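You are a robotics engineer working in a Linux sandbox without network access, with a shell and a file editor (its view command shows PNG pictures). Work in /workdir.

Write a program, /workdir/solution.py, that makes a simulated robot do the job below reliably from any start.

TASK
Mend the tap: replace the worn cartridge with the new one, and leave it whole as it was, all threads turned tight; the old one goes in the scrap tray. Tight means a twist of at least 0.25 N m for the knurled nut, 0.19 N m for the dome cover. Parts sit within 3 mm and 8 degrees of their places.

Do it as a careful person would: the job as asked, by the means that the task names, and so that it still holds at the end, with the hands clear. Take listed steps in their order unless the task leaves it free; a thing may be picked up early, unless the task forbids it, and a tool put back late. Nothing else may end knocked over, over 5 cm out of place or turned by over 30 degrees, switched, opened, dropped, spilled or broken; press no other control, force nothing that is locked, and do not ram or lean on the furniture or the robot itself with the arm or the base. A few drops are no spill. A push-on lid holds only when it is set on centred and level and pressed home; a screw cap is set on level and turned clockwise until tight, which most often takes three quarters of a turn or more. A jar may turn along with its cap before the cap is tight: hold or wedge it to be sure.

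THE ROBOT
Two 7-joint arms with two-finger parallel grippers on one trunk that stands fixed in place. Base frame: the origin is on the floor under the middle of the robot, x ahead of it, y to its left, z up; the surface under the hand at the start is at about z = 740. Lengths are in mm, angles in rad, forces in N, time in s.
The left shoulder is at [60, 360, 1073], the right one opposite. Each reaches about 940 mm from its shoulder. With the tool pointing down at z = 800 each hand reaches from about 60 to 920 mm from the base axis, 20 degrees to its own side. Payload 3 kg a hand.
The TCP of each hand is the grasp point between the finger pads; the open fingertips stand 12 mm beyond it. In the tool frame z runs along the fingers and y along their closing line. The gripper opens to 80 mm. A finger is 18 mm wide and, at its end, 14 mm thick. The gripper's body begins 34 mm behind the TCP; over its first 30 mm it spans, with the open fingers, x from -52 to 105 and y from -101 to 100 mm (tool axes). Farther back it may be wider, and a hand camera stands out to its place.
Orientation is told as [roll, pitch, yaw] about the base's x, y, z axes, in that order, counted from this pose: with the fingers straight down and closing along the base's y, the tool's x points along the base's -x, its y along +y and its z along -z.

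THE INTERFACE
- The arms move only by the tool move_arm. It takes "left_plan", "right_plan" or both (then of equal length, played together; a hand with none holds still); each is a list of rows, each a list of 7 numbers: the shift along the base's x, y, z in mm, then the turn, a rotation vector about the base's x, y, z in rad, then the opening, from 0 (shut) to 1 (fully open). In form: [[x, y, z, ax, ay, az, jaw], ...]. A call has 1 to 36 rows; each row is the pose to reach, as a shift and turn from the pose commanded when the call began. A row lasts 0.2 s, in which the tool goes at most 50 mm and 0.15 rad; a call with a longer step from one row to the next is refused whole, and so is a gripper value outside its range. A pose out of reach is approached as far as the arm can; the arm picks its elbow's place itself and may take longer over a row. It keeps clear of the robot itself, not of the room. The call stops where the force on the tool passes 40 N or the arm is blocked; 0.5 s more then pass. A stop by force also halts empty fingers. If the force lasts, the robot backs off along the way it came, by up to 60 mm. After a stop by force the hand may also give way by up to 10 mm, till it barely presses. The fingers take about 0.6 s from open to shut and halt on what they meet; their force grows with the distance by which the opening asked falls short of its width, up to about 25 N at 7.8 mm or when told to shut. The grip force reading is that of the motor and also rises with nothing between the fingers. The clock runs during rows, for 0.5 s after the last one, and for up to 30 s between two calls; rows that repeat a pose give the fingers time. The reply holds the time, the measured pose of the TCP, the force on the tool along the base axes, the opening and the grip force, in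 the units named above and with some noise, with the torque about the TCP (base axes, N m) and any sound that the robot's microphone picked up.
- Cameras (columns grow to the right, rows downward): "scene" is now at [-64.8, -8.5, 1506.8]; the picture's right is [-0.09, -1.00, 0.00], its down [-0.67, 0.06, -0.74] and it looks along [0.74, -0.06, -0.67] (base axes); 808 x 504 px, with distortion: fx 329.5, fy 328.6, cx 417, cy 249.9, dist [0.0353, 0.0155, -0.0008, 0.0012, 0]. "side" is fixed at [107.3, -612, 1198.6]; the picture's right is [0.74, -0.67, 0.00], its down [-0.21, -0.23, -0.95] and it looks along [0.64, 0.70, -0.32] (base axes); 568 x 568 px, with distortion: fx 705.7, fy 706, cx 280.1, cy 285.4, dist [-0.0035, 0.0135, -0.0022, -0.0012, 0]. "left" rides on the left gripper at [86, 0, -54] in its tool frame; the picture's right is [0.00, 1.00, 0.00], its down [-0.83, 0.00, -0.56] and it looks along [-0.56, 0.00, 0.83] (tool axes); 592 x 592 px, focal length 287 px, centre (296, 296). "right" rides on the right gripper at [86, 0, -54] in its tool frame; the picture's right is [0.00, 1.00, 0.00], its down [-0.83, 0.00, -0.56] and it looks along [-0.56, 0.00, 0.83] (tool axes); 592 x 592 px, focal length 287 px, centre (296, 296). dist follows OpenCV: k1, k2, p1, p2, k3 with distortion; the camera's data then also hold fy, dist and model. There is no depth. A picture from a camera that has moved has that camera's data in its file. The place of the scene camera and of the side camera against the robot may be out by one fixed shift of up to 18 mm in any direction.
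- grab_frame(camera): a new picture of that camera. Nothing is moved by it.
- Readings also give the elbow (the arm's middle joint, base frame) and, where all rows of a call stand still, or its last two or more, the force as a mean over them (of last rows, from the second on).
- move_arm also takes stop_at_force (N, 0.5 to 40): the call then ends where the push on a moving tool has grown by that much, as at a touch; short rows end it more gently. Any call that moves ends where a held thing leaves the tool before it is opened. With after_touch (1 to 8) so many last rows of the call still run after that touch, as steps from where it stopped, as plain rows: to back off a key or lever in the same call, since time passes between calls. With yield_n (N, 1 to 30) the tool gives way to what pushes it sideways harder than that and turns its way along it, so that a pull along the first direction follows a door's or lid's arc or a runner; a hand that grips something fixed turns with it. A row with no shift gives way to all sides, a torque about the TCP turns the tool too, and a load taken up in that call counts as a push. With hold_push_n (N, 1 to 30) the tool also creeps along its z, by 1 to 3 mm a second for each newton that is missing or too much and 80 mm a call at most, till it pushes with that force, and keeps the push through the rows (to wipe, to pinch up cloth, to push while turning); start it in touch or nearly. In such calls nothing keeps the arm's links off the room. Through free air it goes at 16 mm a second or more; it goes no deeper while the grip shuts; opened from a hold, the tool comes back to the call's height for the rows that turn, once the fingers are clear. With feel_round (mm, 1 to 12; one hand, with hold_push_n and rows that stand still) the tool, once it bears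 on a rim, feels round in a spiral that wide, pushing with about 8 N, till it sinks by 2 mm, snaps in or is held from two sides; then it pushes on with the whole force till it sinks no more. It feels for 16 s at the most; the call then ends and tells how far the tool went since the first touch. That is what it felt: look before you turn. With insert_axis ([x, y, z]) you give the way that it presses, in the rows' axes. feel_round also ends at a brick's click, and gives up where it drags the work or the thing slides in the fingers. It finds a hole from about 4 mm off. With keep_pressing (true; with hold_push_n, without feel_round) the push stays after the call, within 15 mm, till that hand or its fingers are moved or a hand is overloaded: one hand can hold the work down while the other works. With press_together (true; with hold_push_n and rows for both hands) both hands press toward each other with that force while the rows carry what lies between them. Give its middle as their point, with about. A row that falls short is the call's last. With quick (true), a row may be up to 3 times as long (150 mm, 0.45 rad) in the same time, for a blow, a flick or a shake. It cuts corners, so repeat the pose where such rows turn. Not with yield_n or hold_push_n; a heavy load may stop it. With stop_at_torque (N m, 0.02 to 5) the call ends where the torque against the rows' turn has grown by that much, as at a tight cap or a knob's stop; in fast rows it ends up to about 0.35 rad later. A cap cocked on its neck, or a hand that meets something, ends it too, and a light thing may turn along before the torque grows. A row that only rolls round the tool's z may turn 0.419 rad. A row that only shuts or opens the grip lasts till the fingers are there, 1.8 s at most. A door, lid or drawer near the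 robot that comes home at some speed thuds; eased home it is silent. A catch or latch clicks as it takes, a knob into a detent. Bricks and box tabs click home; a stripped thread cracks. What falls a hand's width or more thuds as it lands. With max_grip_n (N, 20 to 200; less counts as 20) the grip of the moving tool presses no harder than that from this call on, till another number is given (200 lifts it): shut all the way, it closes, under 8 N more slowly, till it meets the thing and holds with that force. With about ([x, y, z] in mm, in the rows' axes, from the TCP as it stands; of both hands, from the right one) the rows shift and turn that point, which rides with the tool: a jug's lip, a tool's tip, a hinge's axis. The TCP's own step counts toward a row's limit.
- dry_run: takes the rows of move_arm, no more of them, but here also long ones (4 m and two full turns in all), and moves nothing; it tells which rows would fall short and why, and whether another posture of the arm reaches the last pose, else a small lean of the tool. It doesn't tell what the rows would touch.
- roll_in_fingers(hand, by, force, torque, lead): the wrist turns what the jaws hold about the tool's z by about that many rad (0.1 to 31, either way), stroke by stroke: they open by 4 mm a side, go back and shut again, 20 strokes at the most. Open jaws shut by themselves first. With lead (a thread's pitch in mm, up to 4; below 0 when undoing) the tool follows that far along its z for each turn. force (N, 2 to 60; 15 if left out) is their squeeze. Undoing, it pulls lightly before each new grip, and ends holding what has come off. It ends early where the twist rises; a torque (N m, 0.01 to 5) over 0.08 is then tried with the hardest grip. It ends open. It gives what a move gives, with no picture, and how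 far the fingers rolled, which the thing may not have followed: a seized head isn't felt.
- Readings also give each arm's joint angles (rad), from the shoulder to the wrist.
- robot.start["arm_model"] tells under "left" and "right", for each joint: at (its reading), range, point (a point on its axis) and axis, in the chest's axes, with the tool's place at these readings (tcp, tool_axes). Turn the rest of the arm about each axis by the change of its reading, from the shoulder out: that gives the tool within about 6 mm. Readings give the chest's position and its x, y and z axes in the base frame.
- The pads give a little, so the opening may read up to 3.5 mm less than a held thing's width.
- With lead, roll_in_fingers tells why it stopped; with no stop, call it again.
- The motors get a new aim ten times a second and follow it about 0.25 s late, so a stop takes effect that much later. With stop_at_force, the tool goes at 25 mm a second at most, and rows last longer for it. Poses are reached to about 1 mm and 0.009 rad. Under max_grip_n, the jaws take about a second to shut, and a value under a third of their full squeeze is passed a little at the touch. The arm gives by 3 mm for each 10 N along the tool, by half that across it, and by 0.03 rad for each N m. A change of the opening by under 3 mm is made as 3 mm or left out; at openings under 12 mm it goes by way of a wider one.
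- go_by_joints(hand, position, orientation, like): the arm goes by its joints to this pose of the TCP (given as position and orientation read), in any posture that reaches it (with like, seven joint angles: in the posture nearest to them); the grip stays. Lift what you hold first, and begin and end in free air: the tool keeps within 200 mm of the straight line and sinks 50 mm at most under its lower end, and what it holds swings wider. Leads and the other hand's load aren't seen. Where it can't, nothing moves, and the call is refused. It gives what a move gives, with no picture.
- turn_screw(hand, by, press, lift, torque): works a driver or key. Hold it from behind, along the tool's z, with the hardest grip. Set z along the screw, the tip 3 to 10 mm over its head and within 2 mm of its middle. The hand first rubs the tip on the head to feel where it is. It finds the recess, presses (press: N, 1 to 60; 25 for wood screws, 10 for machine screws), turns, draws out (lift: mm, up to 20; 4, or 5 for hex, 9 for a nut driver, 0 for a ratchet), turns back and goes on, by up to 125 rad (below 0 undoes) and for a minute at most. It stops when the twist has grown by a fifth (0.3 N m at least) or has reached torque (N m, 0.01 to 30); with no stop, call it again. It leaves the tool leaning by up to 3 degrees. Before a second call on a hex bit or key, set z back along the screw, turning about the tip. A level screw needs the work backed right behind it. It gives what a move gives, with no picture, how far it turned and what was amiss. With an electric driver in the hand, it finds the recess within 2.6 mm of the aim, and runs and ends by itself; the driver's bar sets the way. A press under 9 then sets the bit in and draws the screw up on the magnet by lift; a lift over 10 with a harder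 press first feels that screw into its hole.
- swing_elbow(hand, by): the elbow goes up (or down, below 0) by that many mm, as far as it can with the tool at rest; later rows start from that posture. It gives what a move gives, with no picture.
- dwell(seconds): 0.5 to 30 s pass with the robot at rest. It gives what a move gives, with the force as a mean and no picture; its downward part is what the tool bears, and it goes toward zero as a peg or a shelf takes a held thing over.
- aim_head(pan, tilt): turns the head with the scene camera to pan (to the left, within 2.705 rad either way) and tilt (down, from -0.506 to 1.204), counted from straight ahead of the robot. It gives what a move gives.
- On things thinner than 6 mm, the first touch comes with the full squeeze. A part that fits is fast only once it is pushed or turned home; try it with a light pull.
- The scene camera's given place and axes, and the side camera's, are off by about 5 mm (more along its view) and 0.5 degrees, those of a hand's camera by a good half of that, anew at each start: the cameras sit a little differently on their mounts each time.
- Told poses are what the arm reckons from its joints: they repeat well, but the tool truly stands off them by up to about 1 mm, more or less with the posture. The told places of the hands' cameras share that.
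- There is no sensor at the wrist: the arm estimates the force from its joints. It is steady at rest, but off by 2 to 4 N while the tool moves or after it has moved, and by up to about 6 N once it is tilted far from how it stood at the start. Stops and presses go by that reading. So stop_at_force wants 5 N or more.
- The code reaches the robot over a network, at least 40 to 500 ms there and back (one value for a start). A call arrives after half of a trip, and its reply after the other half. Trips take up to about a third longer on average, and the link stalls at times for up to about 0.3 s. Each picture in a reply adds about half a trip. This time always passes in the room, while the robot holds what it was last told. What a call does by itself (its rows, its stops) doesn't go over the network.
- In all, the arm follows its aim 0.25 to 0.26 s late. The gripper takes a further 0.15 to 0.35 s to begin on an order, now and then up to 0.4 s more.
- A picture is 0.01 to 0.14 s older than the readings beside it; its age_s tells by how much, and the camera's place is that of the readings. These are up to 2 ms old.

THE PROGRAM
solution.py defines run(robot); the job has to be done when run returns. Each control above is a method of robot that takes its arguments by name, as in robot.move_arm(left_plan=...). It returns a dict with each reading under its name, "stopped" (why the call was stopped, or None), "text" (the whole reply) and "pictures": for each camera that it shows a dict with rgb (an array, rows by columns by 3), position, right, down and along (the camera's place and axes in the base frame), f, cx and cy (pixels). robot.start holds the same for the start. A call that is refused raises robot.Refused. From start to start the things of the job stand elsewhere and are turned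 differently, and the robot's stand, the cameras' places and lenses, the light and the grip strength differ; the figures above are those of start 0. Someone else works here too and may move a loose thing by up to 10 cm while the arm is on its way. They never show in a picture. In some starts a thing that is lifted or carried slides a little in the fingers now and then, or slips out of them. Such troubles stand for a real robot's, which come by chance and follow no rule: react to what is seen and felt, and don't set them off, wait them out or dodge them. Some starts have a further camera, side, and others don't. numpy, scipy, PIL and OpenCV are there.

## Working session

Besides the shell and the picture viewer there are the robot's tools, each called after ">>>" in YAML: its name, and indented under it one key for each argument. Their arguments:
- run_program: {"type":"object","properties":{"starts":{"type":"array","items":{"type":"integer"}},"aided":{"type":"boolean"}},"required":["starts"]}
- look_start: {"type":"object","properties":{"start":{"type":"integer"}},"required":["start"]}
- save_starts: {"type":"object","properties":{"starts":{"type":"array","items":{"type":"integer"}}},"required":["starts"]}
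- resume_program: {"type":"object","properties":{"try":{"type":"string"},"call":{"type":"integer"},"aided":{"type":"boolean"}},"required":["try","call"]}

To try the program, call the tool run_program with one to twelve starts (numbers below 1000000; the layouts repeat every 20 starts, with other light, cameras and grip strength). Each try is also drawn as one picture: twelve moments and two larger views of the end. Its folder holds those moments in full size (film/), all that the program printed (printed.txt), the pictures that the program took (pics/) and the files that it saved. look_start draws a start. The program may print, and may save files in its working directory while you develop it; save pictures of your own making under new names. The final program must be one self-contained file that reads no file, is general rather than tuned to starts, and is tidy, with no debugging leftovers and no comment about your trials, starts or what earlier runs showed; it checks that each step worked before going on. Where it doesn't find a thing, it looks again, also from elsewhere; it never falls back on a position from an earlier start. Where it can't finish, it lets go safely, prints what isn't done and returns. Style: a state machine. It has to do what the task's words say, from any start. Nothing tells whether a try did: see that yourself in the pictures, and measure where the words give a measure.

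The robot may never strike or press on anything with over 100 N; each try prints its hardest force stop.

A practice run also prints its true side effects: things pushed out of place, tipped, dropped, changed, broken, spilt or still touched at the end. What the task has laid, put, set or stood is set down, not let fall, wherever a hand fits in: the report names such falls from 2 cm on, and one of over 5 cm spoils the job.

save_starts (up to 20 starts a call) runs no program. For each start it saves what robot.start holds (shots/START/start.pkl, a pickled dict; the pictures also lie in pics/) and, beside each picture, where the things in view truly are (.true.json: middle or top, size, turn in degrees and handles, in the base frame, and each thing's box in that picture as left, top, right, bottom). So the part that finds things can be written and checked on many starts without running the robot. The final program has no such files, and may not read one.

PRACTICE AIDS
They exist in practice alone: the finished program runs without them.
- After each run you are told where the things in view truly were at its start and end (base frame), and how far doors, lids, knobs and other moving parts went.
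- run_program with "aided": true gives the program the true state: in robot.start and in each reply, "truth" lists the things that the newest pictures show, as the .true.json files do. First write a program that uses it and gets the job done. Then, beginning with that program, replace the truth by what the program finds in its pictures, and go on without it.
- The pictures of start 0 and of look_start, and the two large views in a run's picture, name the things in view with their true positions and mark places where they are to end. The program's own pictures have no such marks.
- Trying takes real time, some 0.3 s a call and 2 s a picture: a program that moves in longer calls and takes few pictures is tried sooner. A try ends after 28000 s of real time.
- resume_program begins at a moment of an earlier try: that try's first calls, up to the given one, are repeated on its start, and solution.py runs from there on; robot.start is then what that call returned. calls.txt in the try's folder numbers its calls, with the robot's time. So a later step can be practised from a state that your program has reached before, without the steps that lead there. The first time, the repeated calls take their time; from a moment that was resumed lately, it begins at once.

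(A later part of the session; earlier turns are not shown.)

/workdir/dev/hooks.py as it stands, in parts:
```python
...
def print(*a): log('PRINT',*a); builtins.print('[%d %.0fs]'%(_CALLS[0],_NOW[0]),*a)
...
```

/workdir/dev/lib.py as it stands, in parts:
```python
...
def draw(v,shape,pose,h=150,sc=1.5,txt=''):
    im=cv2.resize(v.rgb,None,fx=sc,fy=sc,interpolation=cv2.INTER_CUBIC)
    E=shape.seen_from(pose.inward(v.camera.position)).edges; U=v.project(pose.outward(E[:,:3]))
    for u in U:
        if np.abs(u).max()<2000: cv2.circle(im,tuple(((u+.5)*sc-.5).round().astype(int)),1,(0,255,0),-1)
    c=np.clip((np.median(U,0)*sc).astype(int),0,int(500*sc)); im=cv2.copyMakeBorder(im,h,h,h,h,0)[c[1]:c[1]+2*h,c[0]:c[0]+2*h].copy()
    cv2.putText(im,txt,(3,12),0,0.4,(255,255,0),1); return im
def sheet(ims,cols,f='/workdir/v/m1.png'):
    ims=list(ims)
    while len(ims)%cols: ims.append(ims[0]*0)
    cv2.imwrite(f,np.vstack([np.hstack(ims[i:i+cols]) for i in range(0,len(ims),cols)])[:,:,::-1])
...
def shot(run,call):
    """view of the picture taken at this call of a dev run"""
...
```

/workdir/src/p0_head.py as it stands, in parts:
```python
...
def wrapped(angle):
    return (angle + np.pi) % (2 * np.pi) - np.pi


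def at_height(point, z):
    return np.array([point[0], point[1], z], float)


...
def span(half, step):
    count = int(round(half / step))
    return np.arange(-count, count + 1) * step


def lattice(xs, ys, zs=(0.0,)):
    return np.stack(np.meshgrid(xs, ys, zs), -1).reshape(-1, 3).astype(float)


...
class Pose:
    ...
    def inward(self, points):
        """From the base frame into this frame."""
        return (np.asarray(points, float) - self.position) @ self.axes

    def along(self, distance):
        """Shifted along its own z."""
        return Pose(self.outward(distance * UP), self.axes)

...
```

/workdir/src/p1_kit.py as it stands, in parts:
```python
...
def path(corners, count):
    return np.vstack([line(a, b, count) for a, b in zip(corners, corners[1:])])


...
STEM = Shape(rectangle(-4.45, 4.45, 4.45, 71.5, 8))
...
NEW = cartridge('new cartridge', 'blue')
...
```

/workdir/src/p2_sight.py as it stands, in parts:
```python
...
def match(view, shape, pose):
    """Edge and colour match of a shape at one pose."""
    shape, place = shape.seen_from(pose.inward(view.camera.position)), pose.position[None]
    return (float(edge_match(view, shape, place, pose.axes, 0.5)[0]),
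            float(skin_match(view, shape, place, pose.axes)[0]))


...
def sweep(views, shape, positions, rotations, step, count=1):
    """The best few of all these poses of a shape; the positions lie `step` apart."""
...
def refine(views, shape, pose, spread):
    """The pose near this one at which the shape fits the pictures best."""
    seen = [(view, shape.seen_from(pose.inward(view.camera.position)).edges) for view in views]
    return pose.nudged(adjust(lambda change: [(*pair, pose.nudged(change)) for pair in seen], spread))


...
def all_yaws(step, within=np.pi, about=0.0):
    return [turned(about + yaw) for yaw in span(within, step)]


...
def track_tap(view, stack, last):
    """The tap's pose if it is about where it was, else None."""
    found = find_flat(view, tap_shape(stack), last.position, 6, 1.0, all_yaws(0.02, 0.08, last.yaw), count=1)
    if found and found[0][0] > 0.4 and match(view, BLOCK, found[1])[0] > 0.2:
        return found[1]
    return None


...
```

```bash
cd /workdir; sed -n 480,1140p src/p4_job.py | head -c 29000
```

```text
            return State.PICK_UP
        return State.WITHDRAW

    def stretch_to_goal(self, arm):
        return arm.stretch(self.tray_point(arm) if self.part is WORN else self.tap.position)

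    def reaches_goal(self, arm):
        return self.stretch_to_goal(arm) < EASY_REACH

    def choose_arm(self, start):
        """Take the arm for the part at this point.  True if it also reaches where the part is to go."""
        able = [arm for arm in self.arms if self.reaches_goal(arm) and arm.stretch(start) < EASY_REACH]
        self.use(min(able, default=self.nearest_arm(start),
                     key=lambda arm: max(arm.stretch(start), self.stretch_to_goal(arm)) - 30 * arm.calibrated))
        self.reach_for(start)
        return bool(able)

    def tray_point(self, arm):
        """A place on the tray's floor: its middle, or a little nearer where that is far from this arm."""
        middle = self.tray.position
        nearer = np.clip(arm.stretch(middle) - EASY_REACH + 30, 0, 20)
        return self.ground(middle + nearer * unit(at_height(arm.shoulder - middle, 0)))

    def choose_spot(self, one_arm):
        """Where the part is to be put down: the tray, a place aside, or one for the other arm to go on from."""
        if not one_arm:
            return self.free_spot(self.arms)
        return None if self.part is WORN else self.free_spot([self.arm])

    # ---- holding

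    @property
    def foot(self):
        """The middle of the held part's foot."""
        return self.arm.pose.outward(self.held.position)

    @property
    def holds_foot(self):
        """Whether the held part is the wrong way round in the hand."""
        return self.held.tilt > np.pi / 2 + 0.3

    def grip(self, **options):
        """Shut the fingers on the part."""
        self.arm.set_fingers(0, **options)
        widest = max(self.part.diameters) if self.astray else self.part.width
        if not self.part.width - 4 < self.arm.opening < widest + 3:
            self.let_go()
            raise Trouble(f'the fingers did not close on the {self.part.name}')

    def let_go(self):
        self.arm.set_fingers(max(self.part.width, self.arm.opening) + 12)
        self.held = None

    def check_grip(self):
        if self.arm.opening < min(self.part.diameters) - 5:
            raise Slip(f'the {self.part.name} is no longer in the fingers')

    def look_at_held(self):
        """Measure how the part sits in the fingers; True if it sits well enough to be fitted."""
        self.check_grip()
        pose = find_held(self.arm.look(), self.part, self.arm.pose, self.held)
        if pose is None:
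            return False
        self.held = pose
        x, _, z = pose.along(self.part.grip).position
        return pose.tilt < 0.06 and abs(x) < 5 and -5 < z < 2.5

    def lower_round(self, point):
        """Bring the open fingers down round the part, with the TCP to this point."""
        if self.feel_down(point, 4, 10):
            raise Trouble(f'something is in the way of the fingers at the {self.part.name}')

    def lower_round_seated(self, yaw, higher=0.0):
        """Bring the open fingers down round the part on the tap."""
        part = self.part
        point = self.seat_pose(part).along(part.grip + higher).position
        top = self.board + max(seated.seat + seated.height for seated in self.stack)
        self.hover(Stance(point, yaw), top + FINGERTIP + 6 - point[2], part.width + 16)
        self.lower_round(point)

    def lever_yaw(self):
        """A yaw at which the fingers take the hub of the lever on the tap, clear of its handle."""
        return self.arm.wrist_yaw(self.tap.yaw + 0.7 * self.arm.outer_side, self.tap.position)

    def lift(self, pose):
        """Lift the gripped part from this pose till it is clear.  If it sticks, it is left there."""
        arm, part, start = self.arm, self.part, self.arm.aim.position
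        self.held, self.astray = pose.seen_from(arm.pose), True
        rise = 12.0
        if apart(pose.position, self.tap.position) < 45:
            top = self.board + max([COLLAR_HEIGHT] + [below.seat + below.height for below in self.stack])
            rise = max(rise, top + 6 - pose.outward(part.shape.cloud)[:, 2].min())
        if all(arm.move(start + rise * UP, step=5, stop_at_force=11) for _ in range(3)):
            self.feel_down(start, 2, 8)
            self.let_go()
            self.loose[part] = pose
            raise Trouble(f'the {part.name} sticks')
        self.loose.pop(part, None)

    # ---- states: taking the tap apart

    def take_off(self):
        part = self.part
        self.spot = self.choose_spot(self.choose_arm(self.tap.position))
        arm = self.arm
        if part is LEVER:
            yaw = self.lever_yaw()
        else:
            yaw = arm.easy_yaw(self.tap.position) - (STROKE / 2 if part.turns else arm.wrist_middle)
        self.look_at_tap(yaw)
        self.lower_round_seated(yaw, 0.0 if part in self.tight else PITCH * part.turns + self.proud)
        self.fastened.discard(part)
        if part is LEVER:
            arm.go(lean=-0.35)
            with self.block_held_down():
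                self.pull_off()
        elif part.turns:
            self.unscrew()
        else:
            self.grip(max_grip_n=200)
        self.stack.pop()
        self.proud = 0.0
        self.lift(Pose(arm.pose.position - part.grip * UP, self.tap.axes))
        self.look_at_held()
        return State.PUT_DOWN

    @contextmanager
    def block_held_down(self):
        """Meanwhile the other hand presses on a corner of the block, if it reaches there."""
        helper, = (arm for arm in self.arms if arm is not self.arm)
        side = -helper.outer_side
        corner = self.tap.outward([70, 85 * side, BLOCK_HEIGHT + FINGERTIP])
        outward = 150 * side * self.tap.axes[:, 1]
        yaw = helper.wrist_yaw(self.tap.yaw - side * np.pi / 2, corner)
        way = [corner + outward + 130 * UP, corner + outward + 45 * UP, corner + 45 * UP, corner + 4 * UP]
        if not helper.can_reach(Stance(corner, yaw), way[2][2]):
            yield
            return
        come = []
        try:
            for point in way:
                come.append(point)
                helper.go(point, yaw, opening=0)
            helper.move(corner - 8 * UP, step=1.2)
            yield
        finally:
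            for point in come[-2::-1]:
                helper.move(point)
            helper.move(self.rest_place(helper), 0.0, opening=FULL_OPENING)

    def pull_off(self):
        """Pull the lever straight up, harder step by step, till it lets go of the stem."""
        arm = self.arm
        self.grip(max_grip_n=200)
        height, force = arm.pose.position[2], arm.push
        arm.listen()
        for _ in range(8):
            arm.shift(2.5, step=1.5)
            if arm.heard('pop') or (arm.pose.position[2] > height + 5 and arm.push > force - 5):
                return
            if arm.pose.position[2] > height + 5:
                break
        arm.move(at_height(arm.aim.position, height), step=1.5)
        self.let_go()
        raise Trouble('the lever does not come off')

    def unscrew(self):
        """Turn the part left stroke by stroke, pulling lightly, till it comes off its thread."""
        arm, part = self.arm, self.part
        lowest = self.seat_pose(part).along(part.grip).position
        first_yaw, climb = arm.yaw, PITCH * STROKE / (2 * np.pi)
        for _ in range(3 * part.turns + 6):
            self.grip(max_grip_n=200)
            start, height = arm.aim.position, arm.pose.position[2]
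            if part in self.tight:
                self.tight.discard(part)
                arm.shift(climb, yaw=first_yaw + STROKE, turn=0.2)
            else:
                arm.shift(3.0)
                stopped = arm.shift(climb, yaw=first_yaw + STROKE, turn=0.4, stop_at_torque=0.5)
                if stopped or arm.pose.position[2] > height + 2.0:
                    if not arm.shift(6, step=2, stop_at_force=8) and arm.pose.position[2] > height + 6:
                        return
            risen = start[2] - lowest[2] + climb * (arm.yaw - first_yaw) / STROKE
            arm.move(lowest + min(risen, PITCH * part.turns) * UP)
            self.let_go()
            arm.move(yaw=first_yaw, turn=0.4)
        raise Trouble(f'the {part.name} does not come off its thread')

    # ---- states: moving loose parts

    def touch_point(self, ground, axes):
        """Where the TCP is when a hand with these axes has the held part standing on this point."""
        part = Pose(np.zeros(3), axes).times(self.held)
        lowest = part.outward(self.part.whole.cloud)[:, 2].min()
        return ground - at_height(part.along(self.part.waist).position, lowest)

    def landings(self, ground):
        """(cost, stance) of the ways to set the held part down here: the squarer on one end, the better."""
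        axis = self.held.axes[:, 2] * (-1 if self.holds_foot else 1)
        pitch = np.arctan2(axis[0], axis[2])
        most = np.clip(-pitch, -MOST_LEAN, MOST_LEAN)
        taken, load = cKDTree(self.obstacles(self.part)[:, :2]), self.held.outward(self.part.whole.cloud)
        for lean in np.linspace(0, most, 1 + round(abs(most) / 0.05)):
            for yaw in span(np.pi, 0.2):
                axes = hand_axes(yaw, lean)
                point = self.touch_point(ground, axes)
                room = taken.query(Pose(point, axes).outward(load)[:, :2])[0].min()
                if room > 10 and (lean == 0 or point[2] - ground[2] > hand_depth(axes, 0) + 0.5):
                    yield 300 * abs(lean + pitch) - min(room, 50), Stance(point, yaw, lean)

    def put_down(self):
        arm, part = self.arm, self.part
        if self.spot is None:
            self.locate_tray()
        ground = self.tray_point(arm) if self.spot is None else self.spot
        stance = self.best_stance(self.landings(ground), part.width + 12, ground[2])
        if stance is None:
            raise Trouble(f'there is no room to put the {part.name} down')
        self.hover(stance, 45)
        self.look_at_held()
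        touch = self.touch_point(ground, arm.aim.axes)
        arm.go(at_height(touch, arm.aim.position[2]))
        if not self.feel_down(touch + 6 * UP, 3, 8):
            self.feel_down(touch - 8 * UP, 1.2, 6)
        self.check_grip()
        if arm.pose.position[2] > touch[2] + 8:
            raise Trouble(f'something is in the way under the {part.name}')
        self.loose[part], self.retakes = arm.pose.times(self.held), 0
        self.let_go()
        self.rise()
        return State.CHECK_PLACE

    def check_place(self):
        """See where a part has come to rest that was put down or has slipped."""
        part = self.part
        if part is WORN and apart(self.loose[part].position, self.tray.position) < 150:
            self.locate_tray()
        pose = self.locate(part)
        middle = pose.along(part.waist).position
        if self.is_seated(part, pose):
            del self.loose[part]
            self.stack.append(part)
            self.proud = pose.position[2] - self.seat_pose(part).position[2] - PITCH * part.turns
        elif part is WORN and self.in_tray(middle) and middle[2] < self.board + 55:
            if self.retakes:
                self.retakes -= 1
                return State.PICK_UP
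            self.scrapped = True
        elif not self.stands_on_board(pose):
            return State.PICK_UP
        self.astray = False
        return State.CHOOSE

    def grips(self, pose, opening, floor):
        """(cost, stance) of the ways to take a part across its waist: the more along its axis, the better."""
        part = self.part
        level = np.arctan2(pose.axes[2, 1], pose.axes[2, 0])
        for spin, angle, _ in lattice(level + span(np.pi, np.pi / 16)[1:], span(np.pi, np.pi / 22)[1:]):
            axes, from_foot = pose.axes @ turned(spin) @ pitched(angle), abs(angle) > np.pi / 2
            if axes[2, 2] < np.cos(MOST_LEAN + 0.02):
                continue
            point = pose.along(2 * part.waist - part.grip if from_foot else part.grip).position
            point += 3 * abs(np.sin(angle)) * axes[:, 2]
            point[2] = max(point[2], floor + hand_depth(axes, opening) + 1.4)
            if (np.linalg.norm(point - pose.along(part.waist).position) < 12.5
                    and self.clear_of_handle(Pose(point, axes).seen_from(pose))):
                off_axis = np.pi - abs(angle) + 0.4 if from_foot else abs(angle)
                yield 100 * off_axis + 60 * abs(axes[2, 1]), Stance.of(Pose(point, axes))

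    def clear_of_handle(self, hand):
        """Whether the fingers can shut at this pose in the part's frame without meeting a handle."""
        return self.part is not LEVER or clearance(HANDLE, hand, LEVER.width) > 2

    def fitting_grips(self, pose):
        """The upright grips on a standing part from which the wrist can turn it the right way for the tap."""
        point, easy = pose.along(self.part.grip).position, self.arm.easy_yaw(self.tap.position)
        for turn in span(0.6, 0.3) if self.part is LEVER else span(np.pi, 0.2):
            if not self.part.key:
                yield 0, Stance(point, turn)
            elif abs(wrapped(self.tap.yaw + turn - easy)) < self.arm.wrist_play - 0.1:
                # With the camera over the tap, the part should hang beside it or in front of it.
                yield 20 * max(0, -np.cos(turn)), Stance(point, pose.yaw + turn)

    def floor_and_top(self, pose):
        """The heights between which the part lies at this pose."""
        heights = pose.outward(self.part.whole.cloud)[:, 2]
        return max(heights.min(), self.ground(pose.along(self.part.waist).position)[2]), heights.max()

    def pick_up(self):
        """Take a loose part: to fit it if it can go straight to the tap, else to put it somewhere better."""
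        part = self.part
        pose = self.loose[part] if self.astray else self.locate(part)
        finder, opening, stance = self.arm, part.width + 20, None
        one_arm = self.choose_arm(pose.position)
        if self.arm is not finder:
            pose = self.locate(part)
        floor, top = self.floor_and_top(pose)
        if one_arm and part is not WORN and not self.astray and self.stands_on_board(pose):
            stance = self.best_stance(self.fitting_grips(pose), opening, self.board)
        to_fit = stance is not None
        self.spot = pose.position if to_fit else self.choose_spot(one_arm)
        stance = stance or self.best_stance(self.grips(pose, opening, floor), opening, floor)
        if stance is None:
            return State.DRAG
        self.hover(stance, top + FINGERTIP + 9 - stance.point[2], opening)
        seen = recheck(self.arm.look(), part.shape_at(pose), pose)
        if seen is None:
            raise Trouble(f'the {part.name} is no longer where it was')
        moved = at_height(seen.position - pose.position, 0)
        self.arm.go(self.arm.aim.position + moved)
        self.lower_round(stance.point + moved)
        self.grip(max_grip_n=200)
        self.lift(seen)
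        if self.look_at_held() and to_fit:
            return State.SEAT
        return State.HAND_OVER if self.holds_foot else State.PUT_DOWN

    def way_to_room(self, middle, floor):
        """The level shift by which a part gets farthest from what stands round it, on a way that is free."""
        obstacles = self.obstacles(self.part)
        taken = cKDTree(obstacles[obstacles[:, 2] > floor + 2, :2])

        def merit(shift):
            room = taken.query((middle + np.linspace(0, 1, 6)[:, None] * shift)[:, :2])[0]
            return room.sum() - 50 * max(0, room[0] - room.min())

        return max((DRAG_LENGTH * heading(yaw) for yaw in span(np.pi, 0.2)), key=merit)

    def drag_holds(self, pose):
        """(cost, stance) of the ways to draw a part along: the lever by its handle, others by their top."""
        crown = at_height(pose.along(self.part.middle).position, pose.outward(self.part.shape.cloud)[:, 2].max())
        for lean in span(MOST_LEAN, 0.17):
            if self.part is LEVER:
                for x, turn, _ in lattice((55, 85), (0, np.pi)):
                    yield 20 * abs(lean), Stance(pose.outward([x, 0, 15 + 0.155 * x]), pose.yaw + turn, lean)
            else:
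                for yaw in span(np.pi, 0.2):
                    tip = hand_axes(yaw, lean) @ [-9 * np.sign(lean), 0, -FINGERTIP]
                    yield 20 * abs(lean), Stance(crown - 4 * UP - tip, yaw, lean)

    def drag(self):
        """Where the fingers cannot get round a part, draw it into the open."""
        arm, part = self.arm, self.part
        pose, self.astray = self.loose[part], True
        (floor, top), opening = self.floor_and_top(pose), 36 if part is LEVER else 0
        holds = list(self.drag_holds(pose))
        for _, stance in holds:
            stance.point[2] = max(stance.point[2], floor + hand_depth(stance.axes, opening) + 1.4)
        stance = self.best_stance([hold for hold in holds if hold[1].point[2] < top + 10], opening, floor)
        if stance is None:
            raise Trouble(f'there is no room for the hand at the {part.name}')
        self.hover(stance, top + FINGERTIP + 9 - stance.point[2], opening)
        if part is LEVER:
            self.lower_round(stance.point)
            arm.set_fingers(0)
        elif self.feel_down(stance.point - 8 * UP, 1.2, 6):
            arm.shift(-3.0)
        shift = self.way_to_room(pose.along(part.middle).position, floor)
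        arm.move(arm.aim.position + shift, step=4, stop_at_force=22)
        arm.set_fingers(opening)
        self.loose[part] = Pose(pose.position + shift, pose.axes)
        self.rise()
        return State.CHECK_PLACE

    def meeting(self, giver, taker):
        """Stances of two hands that face each other, the taker's with its usual grip on the held part."""
        part, offer = self.part, self.held.inverse()
        fingers = offer.outward(hand_cloud(part.width + 12))
        takes = [Pose(part.grip * UP, turned(spin)) for spin in span(np.pi, np.pi / 12)[1:]]
        middle = min(self.tap.outward(MEETING_PLACES), key=lambda point: abs(point[1]))
        level = Rotation.from_rotvec([-taker.outer_side * np.pi / 2, 0, 0]).as_matrix()
        obstacles, ranked = self.obstacles(part), []
        for take in filter(self.clear_of_handle, takes):
            room = clearance(fingers, take, part.width + 16)
            for roll in span(np.pi, np.pi / 6)[1:] if room > 4 else ():
                poses = [Pose(middle, level @ turned(roll)).times(hand) for hand in (offer, take)]
                if all(clearance(obstacles, pose, FULL_OPENING) > 15 for pose in poses):
                    stances = [Stance.of(pose) for pose in poses]
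                    for arm, stance in zip((giver, taker), stances):
                        stance.yaw = arm.wrist_yaw(stance.yaw, middle)
                    ranked.append((sum((stance.yaw + 0.4 * arm.outer_side) ** 2
                                       for arm, stance in zip((giver, taker), stances)) - room / 3, stances))
        for _, (offered, taken) in sorted(ranked, key=lambda entry: entry[0])[:30]:
            if giver.can_reach(offered, middle[2]) and taker.can_reach(taken, middle[2]):
                return offered, taken
        return None

    def hand_over(self):
        """Turn a part the right way up: the other hand takes it from its top."""
        giver, part = self.arm, self.part
        taker, = (arm for arm in self.arms if arm is not giver)
        self.rise()
        stances = self.meeting(giver, taker)
        if stances is None:
            return State.PUT_DOWN
        offered, taken = stances
        self.travel(offered.point, offered.yaw)
        giver.go(lean=offered.lean, cant=offered.cant)
        self.check_grip()
        taker.go(taken.point + 170 * taken.axes[:, 2], taken.yaw, opening=part.width + 16)
        try:
            taker.go(lean=taken.lean, cant=taken.cant)
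            taker.go(taken.point + 45 * taken.axes[:, 2], step=20)
            if all(taker.move(taken.point, step=4, stop_at_force=10) for _ in range(2)):
                raise Trouble(f'the other hand does not get round the {part.name}')
            taker.set_fingers(0, max_grip_n=200)
            if abs(taker.opening - part.width) > 4:
                taker.set_fingers(part.width + 16)
                raise Trouble(f'the other hand has not got the {part.name}')
            held = giver.pose.times(self.held).seen_from(taker.pose)
            self.let_go()
            self.arm, self.held = taker, held
        finally:
            self.back_off(giver if self.arm is taker else taker)
            self.arm.go(lean=0.0, cant=0.0)
        self.look_at_held()
        self.spot = self.choose_spot(self.reaches_goal(taker))
        return State.PUT_DOWN

    def back_off(self, arm):
        """Draw an empty hand back along its fingers, and take it to its resting place."""
        arm.move(arm.aim.along(60).position, step=8)
        arm.move(arm.aim.along(110).position)
        arm.move(lean=0.0, cant=0.0)
        arm.move(self.rest_place(arm), 0.0)
        arm.untwist()

    # ---- states: putting the tap together

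    def fitting_yaw(self):
        arm = self.arm
        if self.part.key:
            return arm.wrist_yaw(self.tap.yaw - self.held.yaw, self.tap.position)
        return arm.easy_yaw(self.tap.position) + STROKE / 2

    def seat(self):
        """Lower the held part into its place on the tap."""
        arm, part = self.arm, self.part
        entry = self.board + (NEW.seat + NEW.height if self.stack else COLLAR_HEIGHT)
        home = self.board + part.seat + PITCH * part.turns + (1 if part is LEVER else 0)
        for _ in range(3):
            self.look_at_tap(self.fitting_yaw() if part.key else self.tap.yaw + arm.outer_side * np.pi / 2)
            self.travel(self.tap.position, self.fitting_yaw())
            arm.go(at_height(self.tap.position, entry + 8 - self.held.position[2]), step=15)
            if not self.look_at_held():
                raise Trouble(f'the {part.name} has slid in the fingers')
            self.centre_over_tap(entry + 2.5)
            arm.listen()
            if self.sink(home):
                self.stack.append(part)
                self.astray = False
                return State.FASTEN
            arm.move(at_height(arm.aim.position, entry + 8 - self.held.position[2]), step=5)
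        raise Trouble(f'the {part.name} does not go into its place')

    def centre_over_tap(self, height):
        arm = self.arm
        yaw = self.fitting_yaw()
        arm.move(at_height(self.tap.position, height) - hand_axes(yaw) @ self.held.position, yaw, step=3)
        for _ in range(3):
            miss = at_height(self.tap.position - self.foot, 0)
            if np.linalg.norm(miss) < 0.4:
                break
            arm.move(arm.aim.position + 0.5 * miss)

    def sink(self, home):
        """Lower the part till its foot is at this height, feeling for the way where it catches."""
        arm = self.arm
        for attempt in range(4):
            arm.shift(home - 2.5 - self.foot[2], step=1.5, stop_at_force=8)
            self.check_grip()
            if self.foot[2] < home + 1.8:
                return True
            if attempt < 3 and self.is_blocked():
                arm.feel_in(3)
        return False

    def fasten(self):
        part, caught = self.part, True
        if part.turns:
            self.screw_on()
        elif part is LEVER:
            caught = self.press_home()
        else:
            self.let_go()
        self.rise()
        if not (caught and self.sits_home(part)):
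            print(f'The {part.name} is not home; it comes off again.')
            return State.TAKE_OFF
        if part is NEW:
            self.straighten()
        self.fastened.add(part)
        self.proud = 0.0
        return State.CHOOSE

    def sits_home(self, part):
        """Whether the part is seen at the height and the yaw of its place."""
        view = self.look_at_tap()
        wanted = self.seat_pose(part)
        fitted = refine([view], part.whole, wanted, [0.3, 0.3, 3, 0, 0, 0.1 * bool(part.key)])
        (edges, _), seen = best_of((match(view, part.whole, pose), pose) for pose in (wanted, fitted))
        return (edges > 0.35 and abs(seen.position[2] - wanted.position[2]) < (5.5 if part is NEW else 2.0)
                and abs(wrapped(seen.yaw - wanted.yaw)) < 0.09)

    def straighten(self):
        """Turn the seated cartridge to the middle of its play: on a stem that is askew the lever jams."""
        arm = self.arm
        for _ in range(3):
            askew = stem_turn(self.look_at_tap(), self.seat_pose(NEW))
            if abs(askew) < STEM_PLAY:
                return
            self.lower_round_seated(arm.yaw)
            self.grip(max_grip_n=200)
            arm.move(yaw=arm.yaw - askew, rest=1)
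            self.let_go()

    def released_twist(self):
        """Let go, and tell the twist that the fingers had on the part."""
        holding = self.arm.twist
        self.let_go()
        return holding - self.arm.twist

    def screw_on(self):
        """Run the part down its thread, then turn it tight."""
        arm, part = self.arm, self.part
        first_yaw = arm.easy_yaw(self.tap.position) + STROKE / 2
        lowest = self.tap.position + (part.seat + part.grip) * UP
        if not self.held:
            self.look_at_tap(first_yaw)
            self.lower_round_seated(first_yaw, 2.0)
            self.grip()
        left, snug, enough = arm.pose.position[2] - lowest[2], False, []
        for _ in range(3 * part.turns + 20):
            if snug:
                twist = self.tighten()
                if twist > TWIST_MARGIN * part.tight:
                    enough.append(twist)
                if twist > END_TWIST or len(enough) == 6:   # weak fingers may slide before that twist
                    print(f'The {part.name} is tight at {max(enough):.2f} N m.')
                    self.tight.add(part)
                    return
                snug = twist > 0.12 or bool(enough)
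            else:
                snug = self.run_down()
                left -= PITCH * (first_yaw - arm.yaw) / (2 * np.pi)
            arm.move(lowest + max(left, 0.5) * UP, arm.yaw if snug else first_yaw, turn=0.4)
            self.grip(max_grip_n=200 if snug else 20)
        self.let_go()
        raise Trouble(f'the {part.name} does not get tight')

    def run_down(self):
        """One stroke to the right with a light grip; True if the thread seems to be at its end."""
        arm = self.arm
        arm.shift(-1.5, max_grip_n=20)
        stopped = arm.shift(-PITCH * STROKE / (2 * np.pi), yaw=arm.yaw - STROKE, turn=0.3, stop_at_torque=0.35)
        return self.released_twist() > 0.15 or bool(stopped)

    def tighten(self):
        """Turn on by small steps, pressing down so that the tap stays put.  Returns the twist."""
        arm = self.arm
        arm.shift(-2.0)
        idle = arm.twist
        for _ in range(4):
            arm.move(yaw=arm.yaw - 0.02)
            if arm.twist - idle > END_TWIST:
                break
        return self.released_twist()

    @property
    def snapped(self):
        """Whether the lever was heard to snap on, and not to pop off since."""
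        return self.arm.heard('snap', 'pop') == 'snap'

    def press_home(self):
        """Press the lever on till it has snapped and stays under a light pull; True if it does."""
        arm = self.arm
        if self.held:
            self.let_go()
        for pull in (2.0, 1.5, 1.5, 1.5):
            self.press_lever()
            if self.snapped and self.bears_pull(pull):
                return True
            print('The lever has not caught; it is pressed again.')
            arm.listen()
        return False

    def press_lever(self):
        """Press on the lever's hub with the shut fingertips, harder step by step."""
        arm = self.arm
        top = self.tap.position + (LEVER.seat + 28 + FINGERTIP) * UP
        self.travel(top, arm.yaw, 0)
        arm.go(top + 3 * UP, step=10)
        for _ in range(14):
            if arm.shift(-2, step=1, rest=1) or (self.snapped and arm.push > FIRM_PRESS):
                break
        arm.move(top + 20 * UP, step=4)

    def bears_pull(self, pull):
        """Whether the lever stays on its stem while the hand tries to rise with it by so much."""
        arm = self.arm
        self.lower_round_seated(self.lever_yaw())
        self.grip(max_grip_n=200)
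        height = arm.pose.position[2]
        arm.shift(pull, step=1, rest=1)
        risen = arm.pose.position[2] - height
        arm.shift(-pull)
        self.let_go()
        self.rise()
        return risen < 0.5 and self.snapped

    # ---- states: mishaps and ending

    def free_hand(self):
        """Open the fingers unless they carry a part, and rise."""
        arm = self.arm
        arm.adopt_pose()
        if self.held and self.slipped and self.part not in sel
```

```bash
cd /workdir; sed -n 480,1140p src/p4_job.py | tail -c +28900; cat /tmp/stem3.py; ls runs | tail -20
```

```text
rm = self.arm
        arm.adopt_pose()
        if self.held and self.slipped and self.part not in self.stack:
            self.loose[self.part] = Pose(self.ground(self.foot) + 18 * UP, TOPPLED).along(-self.part.middle)
            self.retakes = 2
        if self.slipped or self.part in self.stack:
            self.held = None
        self.slipped = False
        if not self.held and arm.opening_asked == 0:
            arm.set_fingers(arm.opening + 14)
        self.rise()

    def recover(self):
        self.free_hand()
        if not self.measured:
            return State.FIND_TAP
        if self.held:
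            self.spot = self.free_spot([self.arm])
            return State.PUT_DOWN
        return State.CHOOSE if self.tray else State.FIND_KIT

    def give_up(self):
        """Set down what the hand still carries."""
        self.free_hand()
        if self.held:
            ground = next(iter(self.free_spots([self.arm])), self.ground(self.foot))
            self.travel(ground, self.arm.wrist_yaw(self.arm.yaw, ground))
            self.feel_down(self.touch_point(ground, self.arm.aim.axes) - 8 * UP, 2, 8)
            self.let_go()
        return State.WITHDRAW

    def withdraw(self):
        self.use(self.arm)
        self.travel(self.rest_place(self.arm), 0.0, FULL_OPENING)
        return State.END


def run(robot):
    Job(robot).run()
exec(open('/workdir/dev/lib.py').read())
import re
ims=[]
for d in sorted(glob.glob('/workdir/runs/049*')):
    r=os.path.basename(d)
    for l in open(d+'/log.txt'):
        if ' STEM ' not in l: continue
        c=int(l.split()[0]); true=float(l.split()[-1]); v=shot(r,c)
        f=track_tap(v,v.stack,v.tap); tap=Pose(at_height(f.position,v.tap.position[2]),f.axes); w=tap.along(NEW.seat)
        b=refine([v],NEW.whole,w,[1,1,3,0,0,0.1]); s=refine([v],STEM,b,[1,1,3,0,0,0.1])
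        s2=refine([v],STEM,s,[1,1,3,0,0,0.2])
        e=np.array([np.degrees(wrapped(p.yaw-tap.yaw)) for p in (b,s,s2)])
        print(r,c,true,np.round(e-true,1),np.round(s.position-w.position,1),round(match(v,STEM,s)[0],2),np.round(v.tap.inward(v.camera.position)))
        ims.append(draw(v,NEW.key,s,h=110,sc=2,txt='%s %d %.1f %.1f'%(r[4:],true,e[0],e[1])))
sheet(ims,7)
045_start88
045_start89
045_start90
045_start91
046_start88
047_start88
048_start88
049_start0
049_start1
049_start11
049_start13
049_start16
049_start18
049_start19
049_start2
049_start5
049_start6
049_start8
049_start9
050_start5
```

```bash
cd /workdir; timeout 500 python /tmp/stem3.py; cat dev/lib.py
```

```text
049_start0 301 -4.0 [-0.9 -0.4 -0.2] [ 0.1 -0.6  0.1] 0.83 [-12.  11. 255.]
049_start0 312 0.0 [-0.4 -0.8 -0.8] [ 0.1 -0.9  1.6] 0.87 [-14.   7. 254.]
049_start1 296 5.0 [-0.8  1.6  1.7] [ 0.8 -0.1  4.4] 0.71 [-10.  12. 252.]
049_start1 306 -2.0 [-0.2  0.5 -2.4] [ 0.5 -2.3  7.1] 0.82 [ -8.  13. 252.]
049_start1 316 0.0 [-0.3  1.4  1. ] [ 0.4 -1.   5. ] 0.74 [ -8.  13. 252.]
049_start11 270 4.0 [-0.2 -0.1 -0.1] [-0.3 -0.1 -0.1] 0.85 [-19.   2. 258.]
049_start13 279 -5.0 [ 1.4 -0.  -0. ] [0.8 0.2 1.8] 0.84 [ -6. -16. 257.]
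049_start13 289 0.0 [ 0.2 -0.6 -0.6] [ 0.7 -0.2  1.9] 0.83 [ -5. -17. 257.]
049_start16 276 4.0 [-0.4 -0.7 -0.8] [ 0.  -0.4  0.1] 0.85 [-13.   2. 249.]
049_start18 290 4.0 [-0.4 -0.3 -0.2] [ 0.7 -0.1  1.1] 0.85 [-14.   0. 247.]
049_start18 300 0.0 [ 0.4 -0.3 -0.4] [0.4 0.3 1.6] 0.86 [-14.   1. 247.]
049_start19 300 4.0 [ 0.1 -0.8 -0.8] [-0.5 -0.   0.8] 0.87 [-16.   4. 256.]
049_start19 310 -1.0 [ 0.3 -0.9 -1. ] [-0.1 -0.2  0.9] 0.91 [-15.   6. 257.]
049_start2 282 4.0 [ 0.2 -0.4 -0.4] [ 0.4  0.2 -0.4] 0.89 [-15.  -4. 251.]
049_start2 292 0.0 [-0.1  0.4  0.4] [ 0.4  0.6 -0.5] 0.89 [-15.  -3. 251.]
049_start5 401 4.0 [0.1 1.2 1.1] [0.4 0.2 2.1] 0.87 [-14.   6. 258.]
049_start6 274 -4.0 [ 4.8  0.2 -0.1] [ 0.1 -0.2 -0.2] 0.86 [ -3. -16. 256.]
049_start8 281 4.0 [0.3 0.1 0. ] [ 0.6 -0.1 -0.4] 0.91 [-13.   2. 250.]
049_start8 291 -1.0 [-0.1 -0.2 -0.2] [ 0.6 -0.3 -0.3] 0.89 [-12.   2. 250.]
049_start9 307 5.0 [-0.9 -1.9 -1.9] [ 1.  -0.9  9.2] 0.83 [ -9.   9. 248.]
049_start9 317 -1.0 [-0.1 -0.3 -0.3] [ 1.  -1.5  9.9] 0.83 [ -8.  10. 248.]
import glob,pickle,time,json,sys
for _f in sorted(glob.glob('/workdir/src/p[0-9]*.py')): exec(compile(open(_f).read(),_f,'exec'),globals())
np.set_printoptions(precision=2,suppress=True,linewidth=170)
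PARTS={'lever':LEVER,'dome':DOME,'nut':NUT,'worn':WORN,'new':NEW}
TN={'lever':'mixer lever','dome':'dome cover','nut':'knurled nut','worn':'worn cartridge','new':'new cartridge','tray':'scrap tray','tap':'old mixer tap'}
def tpose(truth,k):
    t={t['name']:t for t in truth}[TN[k]]; c=np.array(t['centre'],float); a=np.radians(t['yaw']-90)
    c=c-heading(a)*{'lever':39.3,'new':1.5,'worn':1.5,'tap':64}.get(k,0); c[2]=t['foot_top_z'][0]; return Pose(c,turned(a))
def load(f,mount=np.zeros(6),tint=np.zeros(2)):
    d=pickle.load(open(f[:-4]+'.pkl','rb')); v=View(dict(d['pic'],rgb=cv2.imread(f[:-4]+'.png')[:,:,::-1].copy()),True,mount,tint); v.d=d; v.name=f; v.truth=d['truth']
    v.hand=Pose(np.array(d['pos']),Rotation.from_euler('xyz',d['ori']).as_matrix()); return v
def draw(v,shape,pose,h=150,sc=1.5,txt=''):
    im=cv2.resize(v.rgb,None,fx=sc,fy=sc,interpolation=cv2.INTER_CUBIC)
    E=shape.seen_from(pose.inward(v.camera.position)).edges; U=v.project(pose.outward(E[:,:3]))
    for u in U:
        if np.abs(u).max()<2000: cv2.circle(im,tuple(((u+.5)*sc-.5).round().astype(int)),1,(0,255,0),-1)
    c=np.clip((np.median(U,0)*sc).astype(int),0,int(500*sc)); im=cv2.copyMakeBorder(im,h,h,h,h,0)[c[1]:c[1]+2*h,c[0]:c[0]+2*h].copy()
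    cv2.putText(im,txt,(3,12),0,0.4,(255,255,0),1); return im
def sheet(ims,cols,f='/workdir/v/m1.png'):
    ims=list(ims)
    while len(ims)%cols: ims.append(ims[0]*0)
    cv2.imwrite(f,np.vstack([np.hstack(ims[i:i+cols]) for i in range(0,len(ims),cols)])[:,:,::-1])
def diff(p,t): return np.r_[p.position-t.position,np.degrees(wrapped(p.yaw-t.yaw))]
import os
BYNAME={p.name:p for p in (LEVER,DOME,NUT,WORN,NEW)}
def shot(run,call):
    """view of the picture taken at this call of a dev run"""
    run=run if '/' in run else '/workdir/runs/'+run
    m=pickle.load(open('%s/m%03d.pkl'%(run,call),'rb'))
    calls=sorted(int(os.path.basename(f)[1:-4]) for f in glob.glob(run+'/m[0-9]*.pkl'))
    files=sorted(f for f in glob.glob(run+'/pics/*.png') if not os.path.basename(f).startswith('000_'))
    files.sort(key=lambda f:int(os.path.basename(f).split('_')[0])); f=[files[calls.index(call)+len(files)-len(calls)]]
    pic=json.load(open(f[0][:-4]+'.json')); pic['rgb']=cv2.imread(f[0])[:,:,::-1].copy()
    v=View(pic,m['cam']!='scene',m['mount'] if m['mount'] is not None else np.zeros(6),m['tint'] if m['tint'] is not None else np.zeros(2))
    v.m=m; v.truth=m['truth']; v.file=f[0]; v.stack=[BYNAME[n] for n in m['stack']]; v.tap=m['tap'] and Pose(*m['tap']); v.hand=m['hand'] and Pose(*m['hand']); v.held=m['held'] and Pose(*m['held']); v.part=BYNAME.get(m['part'])
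    return v
def calls_of(run): return sorted(int(os.path.basename(f)[1:-4]) for f in glob.glob('/workdir/runs/'+run+'/m[0-9]*.pkl'))
```

```bash
cd /workdir; cat > /tmp/stem4.py <<'E'
exec(open('/workdir/dev/lib.py').read())
import re
ims=[];E=[]
pat=sys.argv[1] if len(sys.argv)>1 else '049'
for d in sorted(glob.glob('/workdir/runs/%s*'%pat)):
    r=os.path.basename(d)
    for l in open(d+'/log.txt'):
        if ' STEM ' not in l: continue
        c=int(l.split()[0]); true=float(l.split()[-1]); v=shot(r,c)
        f=track_tap(v,v.stack,v.tap); tap=Pose(at_height(f.position,v.tap.position[2]),f.axes); w=tap.along(NEW.seat)
        a=refine([v],STEM,w,[1,1,.5,0,0,0.1])
        s,=sweep([v],STEM,w.position+lattice(span(1.5,.5),span(1.5,.5)),all_yaws(.02,.12,w.yaw),.5)
        b=refine([v],STEM,s,[1,1,.5,0,0,0.1])
        cc=refine([v],NEW.whole,b,[1,1,3,0,0,0.1])
        e=np.array([np.degrees(wrapped(p.yaw-tap.yaw)) for p in (a,s,b,cc)]); E.append(e-true)
        print(r,c,true,np.round(e-true,1),np.round(b.position-w.position,1),round(match(v,STEM,b)[0],2),np.round(v.tap.inward(v.camera.position)))
        ims.append(draw(v,NEW.key,b,h=110,sc=2,txt='%s %d %.1f %.1f'%(r[4:],true,e[0],e[2])))
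E=np.array(E); print(np.sqrt((E**2).mean(0)),abs(E).max(0))
sheet(ims,7)
E
timeout 550 python /tmp/stem4.py
```

```text
049_start0 301 -4.0 [ 0.1 -0.6 -0.4 -1. ] [ 0.1 -0.6 -0. ] 0.83 [-12.  11. 255.]
049_start0 312 0.0 [-0.5 -2.3 -0.9 -0.4] [-0.1 -0.9  0.1] 0.88 [-14.   7. 254.]
049_start1 296 5.0 [-1.3 -1.6 -1.  -0.8] [0.1 0.5 0. ] 0.73 [-10.  12. 252.]
049_start1 306 -2.0 [ 0.3 -2.6 -0.1 -0.1] [-0.5 -0.4  0. ] 0.74 [ -8.  13. 252.]
049_start1 316 0.0 [-0.2 -4.6 -0.7 -0.3] [-0.5 -0.3  0. ] 0.73 [ -8.  13. 252.]
049_start11 270 4.0 [-0.4  1.7  0.  -0.2] [-0.3 -0.1 -0. ] 0.85 [-19.   2. 258.]
049_start13 279 -5.0 [ 0.7  0.4 -0.1  1.3] [ 0.7 -0.   0.2] 0.85 [ -6. -16. 257.]
049_start13 289 0.0 [-0.5  1.1 -0.4  0.2] [ 0.6 -0.4  0.2] 0.88 [ -5. -17. 257.]
049_start16 276 4.0 [-0.9 -0.6 -0.7 -0.4] [ 0.  -0.4 -0. ] 0.85 [-13.   2. 249.]
049_start18 290 4.0 [-0.8  1.7 -0.2 -0.3] [ 0.5 -0.1  0.1] 0.87 [-14.   0. 247.]
049_start18 300 0.0 [-0.2  0.  -0.3  0.4] [0.2 0.3 0.2] 0.88 [-14.   1. 247.]
049_start19 300 4.0 [-1.5  0.6 -0.6  0.1] [-0.6  0.   0. ] 0.87 [-16.   4. 256.]
049_start19 310 -1.0 [-0.8 -1.3 -1.   0.3] [-0.3 -0.2  0.1] 0.91 [-15.   6. 257.]
049_start2 282 4.0 [-0.6 -1.7 -0.4  0. ] [ 0.5  0.2 -0.1] 0.9 [-15.  -4. 251.]
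049_start2 292 0.0 [ 0.4  1.1  0.5 -0.1] [ 0.5  0.6 -0.1] 0.89 [-15.  -3. 251.]
049_start5 401 4.0 [0.5 0.6 1.2 0.1] [0.1 0.4 0.1] 0.81 [-14.   6. 258.]
049_start6 274 -4.0 [ 0.2 -0.6 -0.1 -0.1] [ 0.1 -0.2 -0.1] 0.85 [ -3. -16. 256.]
049_start8 281 4.0 [-0.3  2.9  0.3  0.4] [ 0.6 -0.1 -0.1] 0.91 [-13.   2. 250.]
049_start8 291 -1.0 [-0.1 -0.1 -0.2 -0.1] [ 0.6 -0.3 -0.1] 0.89 [-12.   2. 250.]
049_start9 307 5.0 [-0.4 -2.7  0.2 -0.9] [-0.3  0.5 -0. ] 0.73 [ -9.   9. 248.]
049_start9 317 -1.0 [ 1.  -0.1  1.  -0. ] [-0.5  0.1 -0.1] 0.72 [ -8.  10. 248.]
[0.68 1.77 0.59 0.49] [1.53 4.58 1.17 1.31]
```

```bash
cd /workdir; grep -n -i -B6 -A3 'FASTEN:' runs/049_start8/log.txt | cut -c1-330 | head -40; grep -h 'SPOT' runs/049*/log.txt | head -50; grep -h ' TAP ' runs/049_start5/log.txt | head -2
```

```text
369- 325  474.8    move l 1 [0. 0. 0.] -0.02  -> [593.1, 144.3, 876.6] [-0.005, 0.0, -0.192] F [0.1, -1.1, 5.9] Mz 0.03 op 47.7 35.4 
370- 326  475.8    move l 1 [0. 0. 0.] -0.02  -> [593.1, 144.3, 876.6] [-0.003, -0.002, -0.213] F [-0.1, -0.4, 5.4] Mz -0.01 op 47.7 34.7 
371- 327  476.6    move l 1 [0. 0. 0.] -0.02  -> [593.1, 144.3, 876.6] [-0.005, -0.002, -0.234] F [0.0, -0.8, 5.4] Mz -0.02 op 47.7 35.2 
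372- 328  477.4    move l 1 [0. 0. 0.] -0.02  -> [593.1, 144.3, 876.6] [-0.005, -0.002, -0.253] F [0.5, -0.3, 5.1] Mz 0.01 op 47.7 34.8 
373- 329  479.2    move l 2 [0. 0. 0.] 0.00  -> [593.1, 144.3, 876.5] [-0.005, -0.002, -0.255] F [-0.8, -0.3, -0.5] Mz -0.03 op 60.6 0.0 
374- 329  479.2 TWIST 0.04
375: 330  479.2 PRINT FASTEN: row 1 steps farther than a row can; nothing moved
376- 330  479.2 STATE RECOVER knurled nut left
377- 331  480.8    move l 4 [ 0.   0.  76.1] -0.00  -> [592.5, 144.5, 950.0] [0.003, 0.0, -0.255] F [-0.5, -0.8, -1.1] Mz -0.13 op 60.6 0.1 
378- 332  481.6    move l 1 [ 0.6 -0.2  2.6] -0.00  -> [593.4, 144.1, 952.2] [0.003, 0.0, -0.255] F [-0.3, -2.0, -0.3] Mz -0.22 op 60.6 0.1 
  19   36.3 SPOT [529.7 274.2 751.6]
  51  113.3 SPOT [529.7 274.3 752.2]
  94  195.0 SPOT [629.1 274.1 752.2]
 153  302.8 SPOT [570.  354.4 752.2]
  19   29.1 SPOT [531.2 224.9 753.8]
  64  120.8 SPOT [528.7 223.6 752.2]
 108  187.1 SPOT [630.3 224.2 752.2]
 167  277.5 SPOT [572.6 305.  752.2]
  19   31.8 SPOT [530.5 375.  748.3]
  48   90.2 SPOT [531.2 415.2 752.1]
  81  137.9 SPOT [493.  515.7 752.1]
 140  233.9 SPOT [593.9 494.7 752.1]
  19   26.5 SPOT [502.  226.6 748.8]
  45   79.2 SPOT [502.2 246.6 752.2]
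  89  146.4 SPOT [601.4 225.1 752.2]
 148  231.6 SPOT [563.  325.8 752.2]
 312  441.9 SPOT [562.  326.1 752.2]
  19   33.0 SPOT [521.7 274.9 759. ]
  48   94.8 SPOT [521.9 314.9 752.5]
  89  162.6 SPOT [522.4 414.6 752.4]
 148  264.7 SPOT [443.  355.5 752.4]
  19   26.7 SPOT [529.7 375.6 758.9]
  51   93.1 SPOT [529.7 375.6 752.5]
  95  157.0 SPOT [628.9 376.  752.4]
 154  239.7 SPOT [568.9 455.7 752.4]
  19   27.9 SPOT [529.9 274.6 754.1]
  48   86.9 SPOT [530.  274.7 752.6]
  92  152.2 SPOT [629.4 273.6 752.6]
 151  238.0 SPOT [530.1 374.3 752.6]
  19   26.6 SPOT [520.7 324.4 753.7]
  48   86.1 SPOT [520.7 364.4 752.1]
  93  157.2 SPOT [640.4 363.8 752.1]
 152  241.4 SPOT [560.8 444.4 752.1]
  19   26.2 SPOT [529.7 275.1 748.3]
  62  107.6 SPOT [529.7 275.8 752.6]
 104  169.2 SPOT [630.2 275.3 752.6]
 163  252.5 SPOT [529.7 375.1 752.6]
 354  626.9 SPOT [628.3 375.2 752.6]
  19   26.5 SPOT [532.1 424.5 750. ]
  46   79.9 SPOT [512.4 464.6 753. ]
  80  122.2 SPOT [591.5 503.8 753. ]
 139  209.9 SPOT [472.2 544.5 753. ]
  19   26.7 SPOT [531.  325.3 757.9]
  48   83.7 SPOT [531.  365.3 752.7]
  90  147.6 SPOT [510.6 465.2 752.6]
 151  233.6 SPOT [592.2 425.1 752.6]
  19   28.9 SPOT [529.1 274.4 750. ]
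  53   99.4 SPOT [529.1 274.4 752. ]
  97  167.5 SPOT [630.6 275.  752. ]
 157  256.7 SPOT [571.2 355.7 752. ]
  65  112.9 TAP [690.2  95.2 752.6] yaw 180.0 tilt 0.0 ERR [0.2 0.2 0.6] -0.0 truetilt 0 [0.73, 0.82]
 107  172.9 TAP [690.   95.3 752.6] yaw -179.9 tilt 0.0 ERR [0.  0.3 0.6] 0.1 truetilt 0 [0.75, 0.83]
```

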